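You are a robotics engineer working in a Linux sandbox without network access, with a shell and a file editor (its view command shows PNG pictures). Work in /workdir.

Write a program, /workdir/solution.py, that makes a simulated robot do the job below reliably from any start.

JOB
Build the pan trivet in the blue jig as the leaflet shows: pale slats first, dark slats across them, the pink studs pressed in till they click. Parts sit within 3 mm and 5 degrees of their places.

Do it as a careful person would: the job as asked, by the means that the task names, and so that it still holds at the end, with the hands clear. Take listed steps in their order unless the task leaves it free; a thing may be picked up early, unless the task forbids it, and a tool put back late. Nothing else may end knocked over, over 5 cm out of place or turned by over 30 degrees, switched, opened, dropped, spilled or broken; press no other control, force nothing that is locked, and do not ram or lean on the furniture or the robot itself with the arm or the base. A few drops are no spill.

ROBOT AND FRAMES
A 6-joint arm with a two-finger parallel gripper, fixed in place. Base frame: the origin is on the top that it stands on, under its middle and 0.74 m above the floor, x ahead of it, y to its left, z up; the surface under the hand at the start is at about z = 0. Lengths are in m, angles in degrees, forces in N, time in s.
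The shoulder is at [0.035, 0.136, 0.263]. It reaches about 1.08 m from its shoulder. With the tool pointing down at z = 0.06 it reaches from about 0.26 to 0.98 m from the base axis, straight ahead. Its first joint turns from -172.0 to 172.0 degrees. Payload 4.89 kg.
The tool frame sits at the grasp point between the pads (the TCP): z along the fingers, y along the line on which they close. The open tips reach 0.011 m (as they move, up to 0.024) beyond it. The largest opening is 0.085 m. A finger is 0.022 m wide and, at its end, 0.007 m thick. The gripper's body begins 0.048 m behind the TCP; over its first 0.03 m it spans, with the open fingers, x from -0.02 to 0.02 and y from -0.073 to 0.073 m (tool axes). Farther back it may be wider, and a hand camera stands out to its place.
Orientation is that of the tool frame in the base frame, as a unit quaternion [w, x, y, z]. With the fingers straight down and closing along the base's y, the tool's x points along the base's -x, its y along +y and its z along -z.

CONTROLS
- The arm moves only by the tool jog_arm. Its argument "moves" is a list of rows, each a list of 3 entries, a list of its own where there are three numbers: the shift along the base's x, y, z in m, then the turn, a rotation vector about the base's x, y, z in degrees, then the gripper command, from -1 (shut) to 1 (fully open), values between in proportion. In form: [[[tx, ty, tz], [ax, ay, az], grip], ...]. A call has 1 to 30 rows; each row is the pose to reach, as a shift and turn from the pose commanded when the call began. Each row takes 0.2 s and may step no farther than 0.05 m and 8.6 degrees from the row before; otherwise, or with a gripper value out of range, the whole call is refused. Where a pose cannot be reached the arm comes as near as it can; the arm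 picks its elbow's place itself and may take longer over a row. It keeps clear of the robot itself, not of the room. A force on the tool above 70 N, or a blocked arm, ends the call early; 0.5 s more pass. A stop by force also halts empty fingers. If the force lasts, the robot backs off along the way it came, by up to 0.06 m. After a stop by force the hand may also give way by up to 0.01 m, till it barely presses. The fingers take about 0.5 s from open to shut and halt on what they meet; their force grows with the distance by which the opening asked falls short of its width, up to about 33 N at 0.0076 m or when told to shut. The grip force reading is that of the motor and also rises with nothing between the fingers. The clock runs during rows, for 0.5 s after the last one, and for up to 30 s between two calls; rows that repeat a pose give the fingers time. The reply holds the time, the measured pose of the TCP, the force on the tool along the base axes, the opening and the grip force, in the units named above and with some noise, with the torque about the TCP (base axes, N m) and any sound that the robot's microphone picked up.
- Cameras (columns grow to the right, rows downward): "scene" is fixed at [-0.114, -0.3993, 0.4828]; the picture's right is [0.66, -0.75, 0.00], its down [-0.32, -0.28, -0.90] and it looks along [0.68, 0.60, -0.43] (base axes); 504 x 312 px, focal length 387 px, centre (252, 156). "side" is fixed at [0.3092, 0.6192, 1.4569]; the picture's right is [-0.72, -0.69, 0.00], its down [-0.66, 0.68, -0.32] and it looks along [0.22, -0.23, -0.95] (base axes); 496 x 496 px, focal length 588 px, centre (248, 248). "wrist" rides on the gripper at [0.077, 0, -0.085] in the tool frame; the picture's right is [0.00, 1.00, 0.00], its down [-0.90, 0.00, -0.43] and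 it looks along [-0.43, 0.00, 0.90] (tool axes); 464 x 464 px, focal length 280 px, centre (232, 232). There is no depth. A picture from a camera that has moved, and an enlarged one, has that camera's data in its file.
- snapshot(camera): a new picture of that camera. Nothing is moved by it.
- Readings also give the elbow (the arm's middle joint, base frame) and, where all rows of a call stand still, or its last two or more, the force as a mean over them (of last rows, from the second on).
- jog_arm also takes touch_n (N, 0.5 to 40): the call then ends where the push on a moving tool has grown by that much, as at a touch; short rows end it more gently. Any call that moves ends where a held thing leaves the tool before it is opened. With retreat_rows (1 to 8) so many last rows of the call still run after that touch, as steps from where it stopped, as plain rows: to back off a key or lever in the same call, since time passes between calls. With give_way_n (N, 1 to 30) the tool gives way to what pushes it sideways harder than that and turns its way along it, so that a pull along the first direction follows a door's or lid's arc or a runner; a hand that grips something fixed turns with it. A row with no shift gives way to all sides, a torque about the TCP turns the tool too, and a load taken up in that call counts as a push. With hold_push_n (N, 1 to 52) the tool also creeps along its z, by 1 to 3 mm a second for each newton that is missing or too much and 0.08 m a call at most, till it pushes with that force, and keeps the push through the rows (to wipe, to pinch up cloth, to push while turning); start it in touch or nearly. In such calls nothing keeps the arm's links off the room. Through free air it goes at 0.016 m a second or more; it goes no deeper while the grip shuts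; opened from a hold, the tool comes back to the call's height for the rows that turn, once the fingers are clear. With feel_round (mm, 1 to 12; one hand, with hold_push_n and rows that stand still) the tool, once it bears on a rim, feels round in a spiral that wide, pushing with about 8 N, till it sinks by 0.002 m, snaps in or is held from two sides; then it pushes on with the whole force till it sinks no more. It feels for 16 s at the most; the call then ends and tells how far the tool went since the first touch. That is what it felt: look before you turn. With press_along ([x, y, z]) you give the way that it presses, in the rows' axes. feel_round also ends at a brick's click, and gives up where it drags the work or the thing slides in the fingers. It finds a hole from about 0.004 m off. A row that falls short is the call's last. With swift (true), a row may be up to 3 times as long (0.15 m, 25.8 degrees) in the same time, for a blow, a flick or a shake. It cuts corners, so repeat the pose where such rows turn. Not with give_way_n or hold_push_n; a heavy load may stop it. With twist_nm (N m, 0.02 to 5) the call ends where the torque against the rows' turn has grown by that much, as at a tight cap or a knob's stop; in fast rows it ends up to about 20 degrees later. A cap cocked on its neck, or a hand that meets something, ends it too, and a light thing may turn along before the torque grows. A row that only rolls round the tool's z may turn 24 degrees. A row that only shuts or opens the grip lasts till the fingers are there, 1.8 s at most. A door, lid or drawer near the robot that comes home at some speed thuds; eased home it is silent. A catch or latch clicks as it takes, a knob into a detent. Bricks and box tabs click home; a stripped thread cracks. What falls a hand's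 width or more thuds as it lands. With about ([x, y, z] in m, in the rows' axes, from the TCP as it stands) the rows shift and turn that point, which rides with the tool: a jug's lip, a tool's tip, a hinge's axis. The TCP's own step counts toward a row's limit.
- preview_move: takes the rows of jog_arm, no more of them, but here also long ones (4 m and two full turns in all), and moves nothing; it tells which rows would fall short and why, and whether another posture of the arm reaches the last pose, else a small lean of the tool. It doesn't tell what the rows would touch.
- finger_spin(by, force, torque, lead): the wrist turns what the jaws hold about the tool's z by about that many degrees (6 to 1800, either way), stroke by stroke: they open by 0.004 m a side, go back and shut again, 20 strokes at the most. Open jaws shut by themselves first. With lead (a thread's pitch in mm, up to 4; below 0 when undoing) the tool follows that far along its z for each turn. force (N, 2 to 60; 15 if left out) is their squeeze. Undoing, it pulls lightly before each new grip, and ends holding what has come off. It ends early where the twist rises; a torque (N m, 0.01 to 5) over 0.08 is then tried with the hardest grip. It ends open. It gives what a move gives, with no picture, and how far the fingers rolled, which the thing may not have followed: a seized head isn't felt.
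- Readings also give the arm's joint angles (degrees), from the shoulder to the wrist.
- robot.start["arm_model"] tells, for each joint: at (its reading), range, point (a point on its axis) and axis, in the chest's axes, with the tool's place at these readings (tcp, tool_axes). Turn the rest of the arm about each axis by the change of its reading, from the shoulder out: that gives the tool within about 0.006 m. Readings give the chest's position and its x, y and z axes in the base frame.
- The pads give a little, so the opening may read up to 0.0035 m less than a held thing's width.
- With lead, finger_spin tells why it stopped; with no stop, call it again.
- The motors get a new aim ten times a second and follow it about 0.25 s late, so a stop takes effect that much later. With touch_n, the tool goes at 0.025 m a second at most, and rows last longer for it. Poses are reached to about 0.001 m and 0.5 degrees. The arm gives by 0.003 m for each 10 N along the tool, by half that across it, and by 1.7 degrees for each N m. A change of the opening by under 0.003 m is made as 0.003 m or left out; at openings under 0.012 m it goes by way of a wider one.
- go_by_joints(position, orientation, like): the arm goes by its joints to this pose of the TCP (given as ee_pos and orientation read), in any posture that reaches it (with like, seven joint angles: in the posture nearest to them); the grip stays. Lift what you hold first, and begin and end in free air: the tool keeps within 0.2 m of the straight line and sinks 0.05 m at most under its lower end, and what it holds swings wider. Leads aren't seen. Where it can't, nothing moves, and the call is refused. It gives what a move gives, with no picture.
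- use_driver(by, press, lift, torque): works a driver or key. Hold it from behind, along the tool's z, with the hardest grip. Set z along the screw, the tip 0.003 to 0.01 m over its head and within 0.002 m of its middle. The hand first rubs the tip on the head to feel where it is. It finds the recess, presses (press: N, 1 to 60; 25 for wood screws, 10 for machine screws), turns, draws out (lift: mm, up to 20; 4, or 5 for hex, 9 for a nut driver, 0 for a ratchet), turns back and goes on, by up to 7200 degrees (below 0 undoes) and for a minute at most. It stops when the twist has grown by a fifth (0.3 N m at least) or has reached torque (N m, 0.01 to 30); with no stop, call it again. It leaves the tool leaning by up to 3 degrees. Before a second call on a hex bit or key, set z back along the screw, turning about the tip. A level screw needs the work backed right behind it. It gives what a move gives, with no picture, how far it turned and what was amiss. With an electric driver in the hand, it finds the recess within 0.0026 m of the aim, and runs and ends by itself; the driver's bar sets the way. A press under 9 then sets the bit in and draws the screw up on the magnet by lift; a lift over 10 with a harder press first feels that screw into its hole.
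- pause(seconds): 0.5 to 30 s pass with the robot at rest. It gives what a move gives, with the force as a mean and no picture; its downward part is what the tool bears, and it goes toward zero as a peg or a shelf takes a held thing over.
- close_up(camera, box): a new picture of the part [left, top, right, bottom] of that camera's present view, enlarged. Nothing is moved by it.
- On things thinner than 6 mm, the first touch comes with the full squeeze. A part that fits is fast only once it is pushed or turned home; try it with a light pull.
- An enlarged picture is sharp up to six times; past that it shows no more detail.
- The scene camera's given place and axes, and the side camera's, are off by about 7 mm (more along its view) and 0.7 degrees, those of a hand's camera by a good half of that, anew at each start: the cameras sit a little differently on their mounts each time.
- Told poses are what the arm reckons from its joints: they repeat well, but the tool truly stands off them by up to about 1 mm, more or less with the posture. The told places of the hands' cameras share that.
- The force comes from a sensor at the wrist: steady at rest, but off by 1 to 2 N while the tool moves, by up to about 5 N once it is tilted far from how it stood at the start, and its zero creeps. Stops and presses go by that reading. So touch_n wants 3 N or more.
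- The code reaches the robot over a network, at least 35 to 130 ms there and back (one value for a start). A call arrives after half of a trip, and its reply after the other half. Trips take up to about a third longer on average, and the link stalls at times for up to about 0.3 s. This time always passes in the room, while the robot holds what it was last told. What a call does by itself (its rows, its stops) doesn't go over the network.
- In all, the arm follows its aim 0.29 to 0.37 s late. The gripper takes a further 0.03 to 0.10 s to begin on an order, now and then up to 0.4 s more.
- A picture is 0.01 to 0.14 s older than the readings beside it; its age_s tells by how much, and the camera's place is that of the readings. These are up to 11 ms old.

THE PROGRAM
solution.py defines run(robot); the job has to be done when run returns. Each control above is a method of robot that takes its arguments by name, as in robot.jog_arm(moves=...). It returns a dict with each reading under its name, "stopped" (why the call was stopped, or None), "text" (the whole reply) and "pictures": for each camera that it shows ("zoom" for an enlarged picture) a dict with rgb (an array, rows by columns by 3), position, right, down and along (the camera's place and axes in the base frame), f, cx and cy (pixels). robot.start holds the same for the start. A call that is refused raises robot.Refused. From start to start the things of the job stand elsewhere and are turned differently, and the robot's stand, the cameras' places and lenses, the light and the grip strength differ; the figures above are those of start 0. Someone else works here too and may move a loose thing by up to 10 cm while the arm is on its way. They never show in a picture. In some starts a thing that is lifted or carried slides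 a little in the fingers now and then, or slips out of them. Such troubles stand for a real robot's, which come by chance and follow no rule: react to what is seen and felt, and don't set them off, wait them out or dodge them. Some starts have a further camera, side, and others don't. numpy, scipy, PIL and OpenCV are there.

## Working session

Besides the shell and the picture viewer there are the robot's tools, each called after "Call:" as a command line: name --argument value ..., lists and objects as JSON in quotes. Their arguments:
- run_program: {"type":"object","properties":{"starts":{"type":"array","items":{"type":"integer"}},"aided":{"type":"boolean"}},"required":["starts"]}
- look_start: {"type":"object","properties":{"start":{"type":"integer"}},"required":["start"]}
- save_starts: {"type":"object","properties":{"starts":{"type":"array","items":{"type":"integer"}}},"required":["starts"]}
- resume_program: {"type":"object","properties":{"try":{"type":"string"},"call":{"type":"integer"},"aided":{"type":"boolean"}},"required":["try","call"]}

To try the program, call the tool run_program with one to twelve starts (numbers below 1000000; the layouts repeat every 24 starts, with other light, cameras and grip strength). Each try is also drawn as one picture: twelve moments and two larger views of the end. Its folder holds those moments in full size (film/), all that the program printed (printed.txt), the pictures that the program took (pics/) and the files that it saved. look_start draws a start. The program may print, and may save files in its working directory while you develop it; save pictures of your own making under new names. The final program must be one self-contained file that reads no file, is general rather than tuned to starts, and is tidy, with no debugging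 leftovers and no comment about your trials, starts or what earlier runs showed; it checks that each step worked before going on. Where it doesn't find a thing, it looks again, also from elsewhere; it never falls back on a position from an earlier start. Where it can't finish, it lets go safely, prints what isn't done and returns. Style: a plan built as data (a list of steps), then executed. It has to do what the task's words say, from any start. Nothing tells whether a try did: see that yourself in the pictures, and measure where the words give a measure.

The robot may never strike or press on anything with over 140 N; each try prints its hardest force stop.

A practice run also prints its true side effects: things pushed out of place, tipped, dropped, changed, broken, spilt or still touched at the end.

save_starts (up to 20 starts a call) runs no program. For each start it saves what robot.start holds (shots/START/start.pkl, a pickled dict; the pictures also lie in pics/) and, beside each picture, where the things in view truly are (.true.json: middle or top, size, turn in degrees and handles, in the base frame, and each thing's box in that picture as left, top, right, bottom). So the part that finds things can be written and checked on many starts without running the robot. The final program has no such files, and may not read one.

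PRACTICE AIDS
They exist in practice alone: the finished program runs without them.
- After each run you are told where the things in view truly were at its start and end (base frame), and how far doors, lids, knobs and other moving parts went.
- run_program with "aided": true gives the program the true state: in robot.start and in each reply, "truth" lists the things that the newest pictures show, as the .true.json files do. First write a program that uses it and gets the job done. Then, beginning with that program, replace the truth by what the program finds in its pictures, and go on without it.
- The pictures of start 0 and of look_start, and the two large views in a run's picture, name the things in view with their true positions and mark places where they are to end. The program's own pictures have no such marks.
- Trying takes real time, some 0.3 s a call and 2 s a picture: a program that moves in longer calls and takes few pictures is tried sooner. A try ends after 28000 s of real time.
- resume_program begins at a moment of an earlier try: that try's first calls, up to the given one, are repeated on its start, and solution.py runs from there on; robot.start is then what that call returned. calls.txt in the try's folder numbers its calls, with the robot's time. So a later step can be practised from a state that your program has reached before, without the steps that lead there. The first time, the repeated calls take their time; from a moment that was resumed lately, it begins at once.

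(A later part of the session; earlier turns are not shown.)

Call:
run_program --starts '[0]'

```text
start 0: the program ran to its end; ended at 357 s after 191 calls; force stops 0; side effects: none; picture: runs/014_start0/film.png
truly, at the start (base frame, m): long pale slat middle [0.787, 0.313, 0.011], turned -51.0 degrees; short pale slat middle [0.819, 0.356, 0.011], turned -47.0 degrees; long pale slat middle [0.859, 0.379, 0.011], turned -49.0 degrees; long pale slat middle [0.843, 0.603, 0.011], turned 141.0 degrees; short pale slat middle [0.903, 0.441, 0.011], turned -24.0 degrees; short dark slat middle [0.525, 0.074, 0.011], turned -50.0 degrees; long dark slat middle [0.511, 0.019, 0.011], turned -48.0 degrees; long dark slat middle [0.489, -0.028, 0.011], turned -40.0 degrees; short dark slat middle [0.405, -0.024, 0.011], turned -54.0 degrees; long dark slat middle [0.363, -0.058, 0.011], turned -50.0 degrees; silicone stud middle [0.742, 0.58, 0.008], turned -143.0 degrees; silicone stud middle [0.631, 0.467, 0.008], turned -47.0 degrees; silicone stud middle [0.78, 0.256, 0.008], turned 166.0 degrees; silicone stud middle [0.576, 0.337, 0.008], turned 177.0 degrees; silicone stud middle [0.379, 0.082, 0.008], turned 103.0 degrees; silicone stud middle [0.356, -0.164, 0.008], turned -13.0 degrees
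truly, at the end (base frame, m): long pale slat middle [0.677, 0.263, 0.026], turned -100.0 degrees; short pale slat middle [0.819, 0.356, 0.011], turned -47.0 degrees; long pale slat middle [0.859, 0.379, 0.011], turned -49.0 degrees; long pale slat middle [0.843, 0.603, 0.011], turned 141.0 degrees; short pale slat middle [0.903, 0.441, 0.011], turned -24.0 degrees; short dark slat middle [0.525, 0.074, 0.011], turned -50.0 degrees; long dark slat middle [0.511, 0.019, 0.011], turned -48.0 degrees; long dark slat middle [0.489, -0.028, 0.011], turned -40.0 degrees; short dark slat middle [0.405, -0.024, 0.011], turned -54.0 degrees; long dark slat middle [0.363, -0.058, 0.011], turned -50.0 degrees; silicone stud middle [0.742, 0.58, 0.008], turned -143.0 degrees; silicone stud middle [0.631, 0.467, 0.008], turned -47.0 degrees; silicone stud middle [0.78, 0.256, 0.008], turned 166.0 degrees; silicone stud middle [0.576, 0.337, 0.008], turned 177.0 degrees; silicone stud middle [0.379, 0.082, 0.008], turned 103.0 degrees; silicone stud middle [0.356, -0.164, 0.008], turned -13.0 degrees
lay the long pale slat at (0, 0): the part slipped out of the fingers
lay the long pale slat at (0, 0): the part is not where it was
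lay the long pale slat at (0, 0): the part is not where it was
lay the long pale slat at (0, 0): the part is not where it was
lay the long pale slat at (0, 0): the part is not where it was
not done: lay the long pale slat at (0, 0); lay the long pale slat at (0, 40); lay the long pale slat at (0, -40); lay the short pale slat at (0, 80); lay the short pale slat at (0, -80); lay the long dark slat at (0, 0); lay the long dark slat at (40, 0); lay the long dark slat at (-40, 0); lay the short dark slat at (80, 0); lay the short dark slat at (-80, 0); check the slats; press in the stud at (0, 60); press in the stud at (40, 60); press in the stud at (-40, 60); press in the stud at (0, -60); press in the stud at (40, -60); press in the stud at (-40, -60); check the trivet
```

```bash
cd /workdir; wc -l dev/src/*.py; cat dev/hooks.py; cat runs/014_start0/trace.txt | head -120
```

```text
  148 dev/src/a_geom.py
  178 dev/src/b_arm.py
   95 dev/src/c_parts.py
  387 dev/src/d_vision.py
   71 dev/src/e_grasp.py
  496 dev/src/f_job.py
   42 dev/src/g_plan.py
 1417 total
# development hooks: logs pictures, fits and calls
import pickle,time,sys,traceback
import main as M
from main import *
np.set_printoptions(precision=1,suppress=True,linewidth=200)
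LOG=[]; OUT=None; T0=time.time()
def say(*a): print(*a,file=OUT,flush=True)
def six(T): return np.r_[T[:3,3]*1000,np.degrees(rotation_vector(T[:3,:3]))]
def who(n=2): 
    f=sys._getframe(n); o=[]
    while f and len(o)<3:
        if f.f_code.co_filename.endswith('main.py') and f.f_code.co_name not in('follow','straight','<lambda>'): o.append(f.f_code.co_name)
        f=f.f_back
    return '<'.join(o)
JOB=[None]
def install():
    global OUT; OUT=open('trace.txt','w')
    J=M.Job; init=J.__init__
    def i2(s,r): init(s,r); JOB[0]=s
    J.__init__=i2
    vi=M.View.__init__
    def v2(s,eye,pic,p,w):
        vi(s,eye,pic,p,w); s.idx=len(LOG); LOG.append(dict(tag=who(),pic=pic,p=np.array(p),w=w,fits=[])); say('  pic',s.idx,LOG[-1]['tag'])
    M.View.__init__=v2
    tr=M.track
    def t2(views,part,spread,reaches,others=None):
        P,q=tr(views,part,spread,reaches,others); w=who()
        for v in views: LOG[v.idx]['fits'].append((part.colour,part.size,part.pose.copy(),P,q,w))
        if not w.startswith('fit_stud<exam'): say('    track',w,part.colour,part.size,'d',six(inv(part.pose)@P),'q%.2f'%q,'at',(inv(JOB[0].jig)@P)[:3,3]*1000)
        return P,q
    M.track=t2
    fo=M.Arm.follow
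    def f2(s,poses,**kw):
        r=fo(s,poses,**kw); w=who()
        if r or kw or w.startswith('grip') or 'heard' in s.reply['text'] or w.startswith('rise<fit_stud'):
            say('    t%.0f'%s.reply['time_s'],w,'err',(s.pose-poses[-1])[:3,3]*1000,'F',np.array(s.reply['force']),'w%.1f'%s.width,(r or '')[:70],s.reply['text'].partition('heard:')[2].partition('\n')[0])
        return r
    M.Arm.follow=f2
    ch=J.choose
    def c2(s,part,*a,**k):
        t=time.time(); p=ch(s,part,*a,**k)
        if p is None: say('    choose None',part.colour,(inv(s.jig)@part.pose)[:3,3]*1000)
        else: say('    choose',part.colour,'open',p.opening,'lean %.0f/%.0f'%(np.degrees(np.arccos(-p.tool[2,2])),np.degrees(np.arccos(np.clip(-(p.goal@p.grasp)[2,2],-1,1)))),'camup %.1f'%p.tool[2,0],'tip',place(p.grasp,np.array([0,0,.0237]))*1000,'t%.1f'%(time.time()-t))
        return p
    J.choose=c2
    def wrap_step(st):
        def act(job,*a):
            say('STEP',st.name,'t%.0f real%.0f'%(job.arm.reply['time_s'],time.time()-T0))
            try: return st.action(job,*a)
            except M.Trouble as e: say('TROUBLE',e); raise
        return M.dataclasses_replace(st,action=act)
    import dataclasses; M.dataclasses_replace=dataclasses.replace
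    M.PLAN[:]=[wrap_step(s) for s in M.PLAN]
def run(robot):
    install()
    try: M.run(robot)
    finally:
        j=JOB[0]; say('END t%.0f real%.0f'%(j.arm.reply['time_s'],time.time()-T0),'mount',six(inv(CAMERA)@j.eye.mount))
        pickle.dump(LOG,open('log.pkl','wb')); pickle.dump(dict(jig=j.jig,mount=j.eye.mount,tint=j.eye.tint,room=(j.room.frames,j.room.halves),tall=(j.tall.frames,j.tall.halves)),open('state.pkl','wb'))
STEP find the jig t0 real0
  pic 0 find_jig<run
  pic 1 picture<find_jig<run
STEP map the table t4 real3
  pic 2 picture<overview<map_room
  pic 3 picture<overview<map_room
  pic 4 picture<overview<map_room
  pic 5 picture<overview<map_room
  pic 6 picture<overview<map_room
  pic 7 picture<map_room<run
  pic 8 picture<map_room<run
  pic 9 picture<map_room<run
  pic 10 picture<map_room<run
  pic 11 picture<map_room<run
  pic 12 picture<map_room<run
  pic 13 picture<map_room<run
  pic 14 picture<map_room<run
STEP find the parts t50 real31
    track list_parts<survey<run pale 210 d [-2.1 -0.2  0.2 -0.1 -0.1 -0.6] q0.97 at [-178.    49.8   11.2]
    track list_parts<survey<run pale 130 d [-2.7 -0.3  0.1  0.  -0.1  1.4] q1.00 at [-350.8   41.6   11.1]
    track list_parts<survey<run pale 130 d [-1.3  0.6 -0.1  0.1 -0.1  0.2] q0.96 at [-230.6   42.7   10.9]
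    track list_parts<survey<run dark 130 d [-2.2 -0.7  0.  -0.1 -0.  -0.3] q0.92 at [176.5  33.8  11. ]
    track list_parts<survey<run pale 210 d [ 0.7 -0.7 -0.  -0.  -0.   0.9] q0.96 at [-423.3 -115.2   11. ]
    track list_parts<survey<run pale 210 d [-3.1 -1.1  0.2 -0.3  0.   1.1] q0.91 at [-275.2   54.8   11.2]
    track list_parts<survey<run dark 210 d [-1.9  0.4  0.  -0.1 -0.  -0.2] q0.97 at [273.7  80.   11. ]
    track list_parts<survey<run dark 210 d [-1.4 -0.7  0.1 -0.2  0.   0.3] q0.97 at [384.5  12.5  11.1]
    track list_parts<survey<run dark 210 d [-3.2  1.2  0.1 -0.1  0.1 -0.9] q0.96 at [224.7  62.8  11.1]
    track list_parts<survey<run dark 130 d [-1.6 -0.5  0.1 -0.   0.  -1. ] q0.96 at [330.2  18.4  11.1]
STEP lay the long pale slat at (0, 0) t50 real35
    choose pale open 30 lean 0/0 camup -0.0 tip [-20.   0.  -3.] t0.3
    choose pale open 30 lean 0/0 camup -0.0 tip [-20.   0.  -3.] t0.3
  pic 15 picture<take<fetch
    track take<fetch<lay_slat pale 210 d [-0.1 -0.1  0.1  0.1  0.1 -0. ] q0.98 at [-177.9   49.7   11.3]
    choose pale open 30 lean 0/0 camup 0.0 tip [-20.   0.  -3.] t0.3
    t62 take<fetch<lay_slat err [ 0.3  0.2 -0.1] F [ 0.  -0.6  0.3] w30.1  
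    t63 grip<take<fetch err [0. 0. 0.] F [ 0.2 -0.7  0.4] w16.0  
    t67 travel<lay_slat<run err [34.6 24.3  2.9] F [ 0.4 -0.6  0.3] w0.0 stopped in row 10: the held thing left the tool; the commanded pose is 
TROUBLE the part slipped out of the fingers
  pic 16 picture<overview<survey
  pic 17 picture<overview<survey
  pic 18 picture<overview<survey
  pic 19 picture<overview<survey
  pic 20 picture<overview<survey
    track list_parts<survey<run pale 130 d [-2.2  0.1  0.3  0.  -0.  -1.1] q0.98 at [-351.3   41.9   11.3]
    track list_parts<survey<run pale 130 d [-1.7 -1.1  0.2  0.1 -0.1 -2.1] q0.92 at [-230.9   42.3   11.2]
    track list_parts<survey<run dark 130 d [-2.  -0.   0.1 -0.  -0.  -0.4] q0.92 at [175.9  34.   11.1]
    track list_parts<survey<run pale 210 d [-2.9 -0.5  0.3 -0.1 -0.   1.1] q0.88 at [-275.8   55.1   11.3]
    track list_parts<survey<run dark 210 d [-3.6 -0.6  0.3 -0.  -0.1 -0.2] q0.97 at [272.9  80.5  11.3]
    track list_parts<survey<run dark 210 d [-2.8  1.9  0.2 -0.1  0.1 -1. ] q0.80 at [224.   63.3  11.2]
    track list_parts<survey<run pale 210 d [ 1.  -0.7  0.1 -0.   0.1  0.8] q0.96 at [-423.4 -114.9   11.1]
    track list_parts<survey<run dark 130 d [ 1.  -1.  -0.   0.1 -0.1  0.4] q0.73 at [387.1  52.9  11. ]
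    track list_parts<survey<run dark 130 d [ 1.2 -1.3  0.1 -0.  -0.   1.5] q0.87 at [329.5  18.9  11.1]
    track list_parts<survey<run pale 210 d [-1.2 -2.6  0.2  0.1 -0.   0.2] q0.47 at [-63.5   9.2  11.2]
  pic 21 picture<overview<survey
  pic 22 picture<overview<survey
  pic 23 picture<overview<survey
  pic 24 picture<overview<survey
  pic 25 picture<overview<survey
  pic 26 picture<overview<survey
  pic 27 picture<overview<survey
  pic 28 picture<overview<survey
    track list_parts<survey<run pale 130 d [-2.2 -0.1  0.2 -0.   0.  -1.1] q0.98 at [-351.1   42.    11.2]
    track list_parts<survey<run pale 130 d [-1.4 -1.1  0.2  0.2 -0.1 -2. ] q0.90 at [-230.9   42.6   11.2]
    track list_parts<survey<run dark 130 d [-1.9 -0.3 -0.1 -0.1  0.  -0.4] q0.90 at [176.1  34.1  10.9]
    track list_parts<survey<run pale 210 d [-1.1 -0.7  0.5 -0.2 -0.1  0.8] q0.97 at [-423.2 -115.    11.5]
    track list_parts<survey<run pale 210 d [-0.9 -0.6  0.5 -0.3 -0.1  1.1] q0.86 at [-275.5   55.    11.5]
    track list_parts<survey<run dark 210 d [-3.7 -0.8  0.3 -0.  -0.  -0.1] q0.94 at [273.1  80.4  11.3]
    track list_parts<survey<run dark 210 d [-2.6  1.7 -0.1  0.  -0.2 -0.8] q0.83 at [224.2  63.5  10.9]
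    track list_parts<survey<run pale 210 d [ 0.8  1.3 -0.  -0.1 -0.   0.2] q0.28 at [-66.1  11.5  11. ]
STEP lay the long pale slat at (0, 0) t117 real81
    choose pale open 30 lean 25/20 camup -0.3 tip [-60.    0.    7.8] t0.1
    choose pale open 30 lean 25/20 camup -0.3 tip [-60.    0.    7.8] t0.1
  pic 29 picture<take<fetch
    track take<fetch<lay_slat pale 210 d [  8.1 -10.8   0.    0.    0.   -3.8] q0.37 at [-53.3   7.4  11. ]
TROUBLE the part is not where it was
  pic 30 picture<overview<survey
  pic 31 picture<overview<survey
  pic 32 picture<overview<survey
  pic 33 picture<overview<survey
  pic 34 picture<overview<survey
    track list_parts<survey<run pale 130 d [-2.2  0.1  0.2 -0.  -0.1 -1.1] q0.99 at [-351.2   42.    11.2]
    track list_parts<survey<run pale 130 d [-3.5  0.8  0.1  0.1 -0.1  0.4] q0.93 at [-230.9   42.6   11.1]
    track list_parts<survey<run dark 130 d [-2.1  0.1  0.1 -0.1 -0.  -0.4] q0.91 at [175.7  33.9  11.1]
    track list_parts<survey<run pale 210 d [-2.9 -0.7  0.3 -0.2 -0.   1.1] q0.87 at [-275.6   55.    11.3]
    track list_parts<survey<run dark 210 d [-2.8  2.   0.2 -0.1  0.1  1.5] q0.81 at [223.8  63.4  11.2]
    track list_parts<survey<run dark 210 d [-3.5 -0.6  0.  -0.  -0.1 -0.2] q0.96 at [272.9  80.6  11. ]
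    track list_parts<survey<run pale 210 d [ 0.9 -0.6  0.  -0.1  0.   0.9] q0.94 at [-423.4 -115.1   11. ]
    track list_parts<survey<run dark 130 d [ 0.9 -1.1 -0.2  0.  -0.   0.3] q0.76 at [387.1  52.8  10.8]
    track list_parts<survey<run pale 210 d [-1.4 -2.6  0.2  0.1 -0.   0.2] q0.46 at [-63.7   9.1  11.2]
    track list_parts<survey<run dark 130 d [-0.7 -1.6 -0.1  0.  -0.   1.4] q0.86 at [329.4  19.1  10.9]
  pic 35 picture<overview<survey
  pic 36 picture<overview<survey
  pic 37 picture<overview<survey
  pic 38 picture<overview<survey
  pic 39 picture<overview<survey
  pic 40 picture<overview<survey
  pic 41 picture<overview<survey
  pic 42 picture<overview<survey
    track list_parts<survey<run dark 130 d [-1.9 -0.1 -0.2 -0.1  0.  -0.3] q0.89 at [176.   34.1  10.8]
    track list_parts<survey<run pale 130 d [-3.4  0.7  0.2  0.1 -0.1  0.4] q0.92 at [-230.9   42.6   11.2]
    track list_parts<survey<run pale 210 d [-1.2 -0.7  0.4 -0.1 -0.1  0.8] q0.96 at [-423.2 -115.2   11.4]
    track list_parts<survey<run pale 130 d [-2.3 -0.2  0.2 -0.1 -0.   1.4] q0.99 at [-351.1   41.9   11.2]
    track list_parts<survey<run pale 210 d [-1.  -0.7  0.5 -0.5 -0.1  1.1] q0.87 at [-275.4   54.9   11.5]
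    track list_parts<survey<run dark 210 d [-2.6  1.7 -0.2 -0.  -0.1  1.7] q0.84 at [224.   63.5  10.8]
    track list_parts<survey<run dark 210 d [-3.6 -0.6  0.1  0.2 -0.  -0.1] q0.94 at [272.9  80.5  11.1]
    track list_parts<survey<run pale 210 d [-2.1  0.9  0.  -0.1 -0.   0.1] q0.26 at [-66.2  11.5  11. ]
    track list_parts<survey<run dark 130 d [-0.9 -1.8 -0.   0.1  0.   1.6] q0.87 at [329.6  18.8  11. ]
STEP lay the long pale slat at (0, 0) t177 real123
    choose pale open 30 lean 25/20 camup -0.3 tip [-60.    0.    7.8] t0.1
    choose pale open 30 lean 25/20 camup -0.3 tip [-60.    0.    7.8] t0.1
  pic 43 picture<take<fetch
    track take<fetch<lay_slat pale 210 d [  7.8 -10.5   0.    0.    0.   -3.5] q0.41 at [-53.8   7.4  11.1]
TROUBLE the part is not where it was
  pic 44 picture<overview<survey
  pic 45 picture<overview<survey
  pic 46 picture<overview<survey
  pic 47 picture<overview<survey
  pic 48 picture<overview<survey
    track list_parts<survey<run pale 130 d [-2.2  0.2  0.3  0.  -0.1 -1.1] q0.98 at [-351.3   41.9   11.3]
    track list_parts<survey<run pale 130 d [-3.4 -1.   0.2  0.  -0.1 -2.2] q0.92 at [-231.    42.6   11.2]
```

```bash
cd /workdir; cat dev/src/a_geom.py dev/src/b_arm.py dev/src/c_parts.py
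```

```text
"""Builds the pan trivet in its jig: pale slats, dark slats across them, then the studs.

The job is a list of steps (PLAN). Everything is found with the wrist camera, whose mounting
error is first measured on the jig. Poses are 4 x 4 matrices in the base frame, in metres;
the sizes of the parts and of the hand are written in millimetres.
"""
import itertools
from collections import Counter
from dataclasses import dataclass, field
from typing import Callable

import cv2
import numpy as np
from scipy.optimize import least_squares
from scipy.sparse.csgraph import dijkstra
from scipy.spatial.transform import Rotation

MM = 0.001
UP = np.array([0.0, 0.0, 1.0])
DOWN = np.diag([-1.0, 1.0, -1.0, 1.0])


class Trouble(Exception):
    """A step did not work; the message says what was seen or felt."""


# ---------------------------------------------------------------- geometry

def shift(x=0.0, y=0.0, z=0.0):
    """Translation(s) by so many millimetres."""
    offset = np.stack(np.broadcast_arrays(x, y, z), -1) * MM
    return frame(np.eye(3), offset)


def turn(axis, degrees):
    """Rotation(s) about the axis 'x', 'y' or 'z'."""
    return frame(rotation(np.radians(degrees)[..., None] * np.eye(3)["xyz".index(axis)]), np.zeros(3))


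def rotation(vector):
    vector = np.asarray(vector, float)
    return Rotation.from_rotvec(vector.reshape(-1, 3)).as_matrix().reshape(vector.shape + (3,))


def rotation_vector(matrix):
    return Rotation.from_matrix(matrix.reshape(-1, 3, 3)).as_rotvec().reshape(matrix.shape[:-1])


def frame(axes, origin):
    pose = np.zeros(np.broadcast_shapes(np.shape(axes)[:-2], np.shape(origin)[:-1]) + (4, 4))
    pose[..., :3, :3], pose[..., :3, 3], pose[..., 3, 3] = axes, origin, 1.0
    return pose


def nudge(six):
    """A small motion given as three shifts (mm) and a rotation vector (degrees)."""
    return frame(rotation(np.radians(six[3:])), np.asarray(six[:3]) * MM)


def moved(pose, offset):
    return frame(pose[..., :3, :3], pose[..., :3, 3] + offset)


def place(pose, points):
    return points @ pose[:3, :3].T + pose[:3, 3]


def heading(pose):
    return np.degrees(np.arctan2(pose[..., 1, 0], pose[..., 0, 0]))


def length(vector):
    return np.linalg.norm(vector, axis=-1)


def unit(vector):
    return vector / (length(vector)[..., None] + 1e-12)


def dot(a, b):
    return (a * b).sum(-1)


def wrap(degrees):
    return (degrees + 180.0) % 360.0 - 180.0


def distance(a, b):
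    return length(a[..., :3, 3] - b[..., :3, 3])


def angle(a, b):
    return np.degrees(np.arccos(np.clip(((a[..., :3, :3] * b[..., :3, :3]).sum((-1, -2)) - 1) / 2, -1, 1)))


def grid(*axes):
    """Every combination of the values, as one flat array for each argument."""
    return [a.ravel().astype(float) for a in np.meshgrid(*axes, indexing="ij")]


inv = np.linalg.inv


@dataclass
class Boxes:
    """Oriented boxes: frames (..., n, 4, 4) at their middles and half sizes (n, 3)."""
    frames: np.ndarray
    halves: np.ndarray

    @staticmethod
    def of(*spans):
        """From rows of (x0, x1, y0, y1, z0, z1) in millimetres."""
        spans = np.array(spans, float).reshape(-1, 3, 2)
        return Boxes(shift(*spans.mean(2).T), np.abs(spans[..., 1] - spans[..., 0]) * MM / 2)

    def at(self, pose):
        return Boxes(pose[..., None, :, :] @ self.frames, self.halves)

    def grown(self, millimetres):
        return Boxes(self.frames, self.halves + millimetres * MM)

    def __add__(self, other):
        return Boxes(np.concatenate([self.frames, other.frames], -3), np.concatenate([self.halves, other.halves]))

    def corners(self):
        signs = np.array(list(itertools.product((-1, 1), repeat=3)))
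        return np.array([place(f, signs * h) for f, h in zip(self.frames, self.halves)])

    def extents(self):
        return (np.abs(self.frames[..., :3, :3]) @ self.halves[..., None])[..., 0]

    def gap(self, fixed, cap=0.03):
        """For each of the m placings (m, n, 4, 4): the least gap to the fixed boxes, at most cap."""
        apart = np.abs(self.frames[:, :, None, :3, 3] - fixed.frames[:, :3, 3])
        m, i, j = np.nonzero((apart - self.extents()[:, :, None] - fixed.extents()).max(-1) < cap)
        one, two, a, b = self.frames[m, i], fixed.frames[j], self.halves[i], fixed.halves[j]
        r = one[:, :3, :3].swapaxes(1, 2) @ two[:, :3, :3]
        t = np.einsum("nji,nj->ni", one[:, :3, :3], two[:, :3, 3] - one[:, :3, 3])
        q, u, v = np.abs(r), [1, 2, 0], [2, 0, 1]
        own = np.abs(t) - a - np.einsum("nij,nj->ni", q, b)
        other = np.abs(np.einsum("ni,nij->nj", t, r)) - b - np.einsum("ni,nij->nj", a, q)
        crossed = (np.abs(t[:, v, None] * r[:, u] - t[:, u, None] * r[:, v])
                   - a[:, u, None] * q[:, v] - a[:, v, None] * q[:, u]
                   - b[:, None, u] * q[:, :, v] - b[:, None, v] * q[:, :, u])
        crossed = np.where(q < 0.999, crossed / np.sqrt(np.maximum(1 - r * r, 1e-6)), -1.0)
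        gaps = np.full(len(self.frames), cap)
        np.minimum.at(gaps, m, np.hstack([own, other, crossed.reshape(-1, 9)]).max(1))
        return gaps


# ---------------------------------------------------------------- the arm

SHOULDER = np.array([0.06, 0.0, 0.263])
UPPER_ARM, FOREARM, SIDE_STEP, WRIST_STEP, TOOL_LENGTH = 0.425, 0.392, 0.134, 0.1, 0.2421
JOINT_LIMITS = np.array([[-104, 160], [-25, 105], [12, 155], [-58, 265], [22, 158], [-171, 171]])
STAND = Boxes.of((-120, 155, -210, 140, 60, 100), (-20, 140, -80, 80, 0, 340), (-120, -62, -203, -145, 60, 520))
FULL_OPENING = 85.0


def fingertip(opening):
    """How far the fingers reach beyond the TCP at this opening (mm)."""
    return np.interp(opening, [0, 20, 40, 60, 85], [23.7, 23.7, 22.5, 19.5, 11.0])


def hand_boxes(opening):
    """The hand in the tool frame; the parts far from the fingertips are padded."""
    half, tip = opening / 2, fingertip(opening)
    fingers = [span for s in (-1, 1) for span in (
        (-11, 11, s * half, s * (half + 7), -14, tip), (-8, 8, s * half, s * (half + 14), -14, tip - 7))]
    wide = 62 + opening / 7
    return Boxes.of(*fingers, (-20, 20, -half - 14, half + 14, -95, -15), (-14, 14, -half - 32, half + 32, -45, -16),
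                    (-15, 15, -wide, wide, -105, -42), (-41, 41, -41, 41, -150, -80),
                    (-57, -32, -19, 19, -125, -77), (32, 102, -18, 18, -120, -77))


def solve_arm(poses):
    """Joint angles (n, 6), whether each pose is in reach, and boxes round the arm's links."""
    tool = poses[:, :3, 2]
    wrist = poses[:, :3, 3] - TOOL_LENGTH * tool - SHOULDER
    radius = length(wrist[:, :2])
    q1 = np.arctan2(wrist[:, 1], wrist[:, 0]) - np.arcsin(np.minimum(SIDE_STEP / radius, 1))
    out = np.stack([np.cos(q1), np.sin(q1), 0 * q1], 1)
    side = np.cross(UP, out)
    q5 = np.arccos(np.clip(dot(tool, side), -1, 1))
    step = unit(np.cross(tool, side))
    a, b = dot(wrist - WRIST_STEP * step, out), (wrist - WRIST_STEP * step)[:, 2]
    bend = (a * a + b * b - UPPER_ARM ** 2 - FOREARM ** 2) / (2 * UPPER_ARM * FOREARM)
    q3 = np.arccos(np.clip(bend, -1, 1))
    q2 = np.arctan2(a, b) - np.arctan2(FOREARM * np.sin(q3), UPPER_ARM + FOREARM * np.cos(q3))
    q4 = q2 + q3 + np.pi / 2 - np.arctan2(dot(step, out), step[:, 2])
    q6 = np.arctan2(-dot(poses[:, :3, 0], np.cross(tool, step)), -dot(poses[:, :3, 0], step))
    joints = np.degrees(np.stack([q1, q2, q3, q4, q5, q6], 1))
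    in_reach = ((joints > JOINT_LIMITS[:, 0]) & (joints < JOINT_LIMITS[:, 1])).all(1) & (radius > SIDE_STEP + 0.03)
    upper = np.sin(q2)[:, None] * out + np.cos(q2)[:, None] * UP
    elbow = SHOULDER + UPPER_ARM * upper
    end = SHOULDER + a[:, None] * out + b[:, None] * UP
    links = [(elbow - 0.2 * upper + SIDE_STEP * side, upper, side, (0.29, 0.08, 0.075)),
             ((elbow + end) / 2, unit(end - elbow), side, (0.25, 0.06, 0.06)),
             (end + 0.06 * side, side, step, (0.125, 0.065, 0.055)),
             (SHOULDER + wrist + 0.025 * tool, tool, step, (0.09, 0.06, 0.05))]
    frames = [frame(np.stack([x, y, np.cross(x, y)], -1), middle) for middle, x, y, _ in links]
    return joints, in_reach, Boxes(np.stack(frames, 1), np.array([link[3] for link in links]))


def clearance(poses, tool, obstacles):
    """The least gap of the tool's boxes and the arm's links at each pose; -1 where out of reach."""
    _, in_reach, links = solve_arm(poses)
    gaps = np.full(len(poses), -1.0)
    if in_reach.any():
        hand = tool.at(poses[in_reach])
        links = Boxes(links.frames[in_reach], links.halves)
        wrist = Boxes(links.frames[:, 2:], links.halves[2:])
        gaps[in_reach] = np.minimum((hand + links).gap(obstacles), (hand + wrist).gap(STAND.grown(12)))
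    return gaps


def lean_and_spin(pose):
    """Splits an orientation into a lean away from straight down and a spin about the vertical."""
    axis = np.cross(-UP, pose[:3, 2])
    lean = unit(axis) * np.arctan2(length(axis), -pose[2, 2])
    return lean, heading(rotation(-lean) @ pose[:3, :3] @ DOWN[:3, :3])


def line(start, goal, step=0.04, swing=7.5):
    """Poses along the straight way to the goal, spinning the way that the last joint allows."""
    (lean0, spin0), (lean1, spin1) = lean_and_spin(start), lean_and_spin(goal)
    change = np.diff(solve_arm(np.array([start, goal]))[0], axis=0)[0]
    spin = change[0] - change[5] + wrap(spin1 - spin0 - change[0] + change[5])
    turning = abs(spin) + np.degrees(length(lean1 - lean0))
    count = int(np.ceil(max(distance(start, goal) / step, turning / swing, 1)))
    t = np.arange(1, count + 1)[:, None] / count
    axes = rotation(lean0 + t * (lean1 - lean0)) @ (turn("z", spin0 + t[:, 0] * spin) @ DOWN)[:, :3, :3]
    return frame(axes, start[:3, 3] + t * (goal[:3, 3] - start[:3, 3]))


def route(start, goal, tool, obstacles, seed=0):
    """Waypoints of a short free way between two poses, or None."""
    ends = np.array([start, goal])
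    room = clearance(ends, tool, obstacles)
    random = np.random.default_rng(seed)
    count = 150
    between = start[:3, 3] + random.uniform(0, 1, (count, 1)) * (goal[:3, 3] - start[:3, 3])
    between += random.uniform([-0.2, -0.2, 0.0], [0.2, 0.2, 0.25], (count, 3)) * random.uniform(0.2, 1, (count, 1))
    halfway = line(start, goal, swing=3)
    upright = turn("z", np.array([lean_and_spin(p)[1] for p in halfway])) @ DOWN
    turned = np.concatenate([halfway, upright])
    vias = np.concatenate([moved(ends, h * UP) for h in (0.03, 0.07, 0.14, 0.25)]
                          + [frame(turned[random.integers(len(turned), size=count), :3, :3], between)])
    nodes = np.concatenate([ends, vias[clearance(vias, tool, obstacles) > 0.02][:45]])
    joints = solve_arm(nodes)[0]
    cost = distance(nodes[:, None], nodes) + 0.001 * np.abs(joints[:, None] - joints).max(-1) + 0.02

    def is_free(i, j):
        poses = line(nodes[i], nodes[j], 0.012, 4)
        needed = np.full(len(poses), 0.015)
        for end, gap in zip(ends, room):
            needed = np.minimum(needed, min(gap - MM, 0.008) + 0.1 * distance(poses, end) if gap > -1 else
                                np.where(distance(poses, end) < 0.03, -2, 1))
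        steps = np.diff(solve_arm(np.concatenate([nodes[[i]], poses]))[0], axis=0)
        return np.abs(steps).max() < 14 and (clearance(poses, tool, obstacles) > needed).all()

    free = set()
    for _ in range(250):
        total, before = dijkstra(cost, indices=0, return_predecessors=True)
        if not np.isfinite(total[1]):
            break
        way = [1]
        while way[0] != 0:
            way.insert(0, before[way[0]])
        for leg in zip(way, way[1:]):
            if leg not in free and not is_free(*leg):
                cost[leg] = np.inf
                break
            free.add(leg)
        else:
            return nodes[way[1:]]
    return None


class Arm:
    """Moves the robot and keeps its latest readings."""

    def __init__(self, robot):
        self.robot = robot
        self.opening = FULL_OPENING
        self.clicks = 0
        self.note(robot.start)
        self.aim = self.pose[:3, :3]

    def note(self, reply):
        self.reply = reply
        w, x, y, z = reply["orientation"]
        self.pose = frame(Rotation.from_quat([x, y, z, w]).as_matrix(), np.array(reply["ee_pos"]))
        self.width = reply["gripper_width"] / MM
        heard = reply["text"].partition("heard:")[2].partition("\n")[0]
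        self.clicks += "snap" in heard or "click" in heard

    def rows(self, poses):
        """The rows for these poses. The arm aims on a millimetre grid, so it shifts by whole ones."""
        shifts = np.round(poses[:, :3, 3] - self.pose[:3, 3], 3)
        turns = np.degrees(rotation_vector(poses[:, :3, :3] @ self.aim.T))
        grip = float(np.clip(2 * self.opening / FULL_OPENING - 1, -1, 1))
        return [[s.tolist(), t.tolist(), grip] for s, t in zip(shifts, turns)]

    def follow(self, poses, **options):
        """Runs through the poses; returns why the arm stopped early, or None."""
        swept = np.cumsum(angle(np.concatenate([self.pose[None], poses[:-1]]), poses))
        count = min(29, np.searchsorted(swept, 170))
        rows = self.rows(poses[:count])
        self.note(self.robot.jog_arm(moves=rows + rows[-1:], **options))
        self.aim = poses[len(rows) - 1, :3, :3]
        if angle(self.aim, self.pose) > 0.8:
            self.aim = self.pose[:3, :3]
        if self.reply["stopped"] or count >= len(poses):
            return self.reply["stopped"]
        return self.follow(poses[count:], **options)

    def straight(self, goal, step=0.04, **options):
        return self.follow(line(self.pose, goal, step), **options)

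    def grip(self, opening):
        self.opening = opening
        self.follow(frame(self.aim, self.pose[:3, 3])[None])

    def rise(self, millimetres, step=0.02):
        return self.straight(moved(frame(self.aim, self.pose[:3, 3]), millimetres * MM * UP), step)


# ---------------------------------------------------------------- the parts (millimetres)

PLATE, RACK = (240, 210, 12), (148, 25, 12)
PLATE_ROUNDING = 1.75
LONG, SHORT, SLAT_WIDTH, SLAT_HEIGHT = 210, 130, 16, 22
PITCH, NOTCH = 40, 16.5
TRIVET_TOP = PLATE[2] + SLAT_HEIGHT
HEAD_RADIUS, HEAD_HEIGHT, PIN_RADIUS, PIN_LENGTH = 7.5, 10, 3.5, 8
SHEET_WIDTH, SHEET_HEIGHT, SHEET_LEAN = 420, 297, 27


@dataclass(eq=False)
class Part:
    """A slat's frame is at its middle, x along it, z up as it lies in the trivet. A stud's is under
    the middle of its head, z from the pin to the head."""
    colour: str
    size: int
    pose: np.ndarray
    spread: tuple = (9, 9, 0.3, 0.5, 0.3, 6)
    fit: float = 1.0
    doubt: float = 0.0

    @property
    def is_stud(self):
        return self.colour == "pink"

    def body(self):
        if self.is_stud:
            r, p = HEAD_RADIUS, PIN_RADIUS
            return Boxes.of((-r, r, -r, r, 0, HEAD_HEIGHT), (-p, p, -p, p, -PIN_LENGTH, 0))
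        return block((self.size, SLAT_WIDTH, SLAT_HEIGHT), -SLAT_HEIGHT / 2)

    def boxes(self):
        return self.body().at(self.pose)


def block(size, bottom=0):
    x, y, z = size
    return Boxes.of((-x / 2, x / 2, -y / 2, y / 2, bottom, bottom + z))


def jig_boxes():
    """The plate, and over it the room that its lugs take."""
    return block(PLATE) + Boxes.of((-116, 116, -98, 98, 0, PLATE[2] + 6))


def notches(size):
    count = (size - SLAT_WIDTH) // 2 // PITCH
    return PITCH * np.arange(-count, count + 1)


def slat_solid(part):
    """A slat as its unbroken half and its teeth."""
    x, y, z = part.size / 2, SLAT_WIDTH / 2, SLAT_HEIGHT / 2 * (1 if part.colour == "pale" else -1)
    cuts = np.r_[-x, (notches(part.size)[:, None] + np.array([-1, 1]) * (NOTCH / 2 + 0.7)).ravel(), x]
    return Boxes.of((-x, x, -y, y, -z, 0), *[(a, b, -y, y, 0, z) for a, b in cuts.reshape(-1, 2)])


def slat_edges(part):
    """Points on a slat's edges: (points, the edges' directions, the normals of the two faces)."""
    x, y, z = part.size / 2, SLAT_WIDTH / 2, SLAT_HEIGHT / 2
    teeth = [(n + dx * (NOTCH / 2 + bevel), height) for n in notches(part.size)
             for dx, bevel, height in ((-1, 0.7, z), (-1, 0, 0), (1, 0, 0), (1, 0.7, z))]
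    outline = np.array([(x, -z), (-x, -z), (-x, z), *teeth, (x, z)])
    if part.colour == "dark":
        outline = -outline
    corners = np.insert(outline, 1, 0, axis=1)
    runs = np.roll(corners, -1, 0) - corners
    across = np.array([0.0, 1.0, 0.0])
    normals = unit(np.cross(runs, across))
    rows = []
    for corner, run, normal, before in zip(corners, runs, normals, np.roll(normals, 1, 0)):
        rows += [(corner + across * t, across, normal, before) for t in np.linspace(2 - y, y - 2, 7)]
        for t, side in itertools.product(np.arange(2, length(run) - 1.5, 3), (-1, 1)):
            rows.append((corner + unit(run) * t + side * y * across, unit(run), normal, side * across))
    points, directions, one, other = np.array(rows).swapaxes(0, 1)
    return points * MM, directions, one, other


def stud_outlines():
    """Points on the rims of the stud's head and of its pin; each of the two is convex."""
    a = np.linspace(0, 2 * np.pi, 48, endpoint=False)
    rims = (((HEAD_RADIUS, 0), (HEAD_RADIUS, HEAD_HEIGHT - 1.2), (HEAD_RADIUS - 1.2, HEAD_HEIGHT)),
            ((PIN_RADIUS, 0), (PIN_RADIUS, 1 - PIN_LENGTH), (PIN_RADIUS - 1, -PIN_LENGTH)))
    return np.array([np.concatenate([np.c_[r * np.cos(a), r * np.sin(a), 0 * a + z] for r, z in body])
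                     for body in rims]) * MM


def leaflet_boxes(foot):
    """The leaning sheet and the stand behind it, from the frame at the middle of its lower edge."""
    half = SHEET_WIDTH / 2
    sheet = Boxes.of((-half, half, 0, 70, 0, SHEET_HEIGHT)).at(turn("x", -SHEET_LEAN))
    return (sheet + Boxes.of((-half, half, 70, 135, 0, 135), (-half, half, 135, 200, 0, 265))).at(foot)
```

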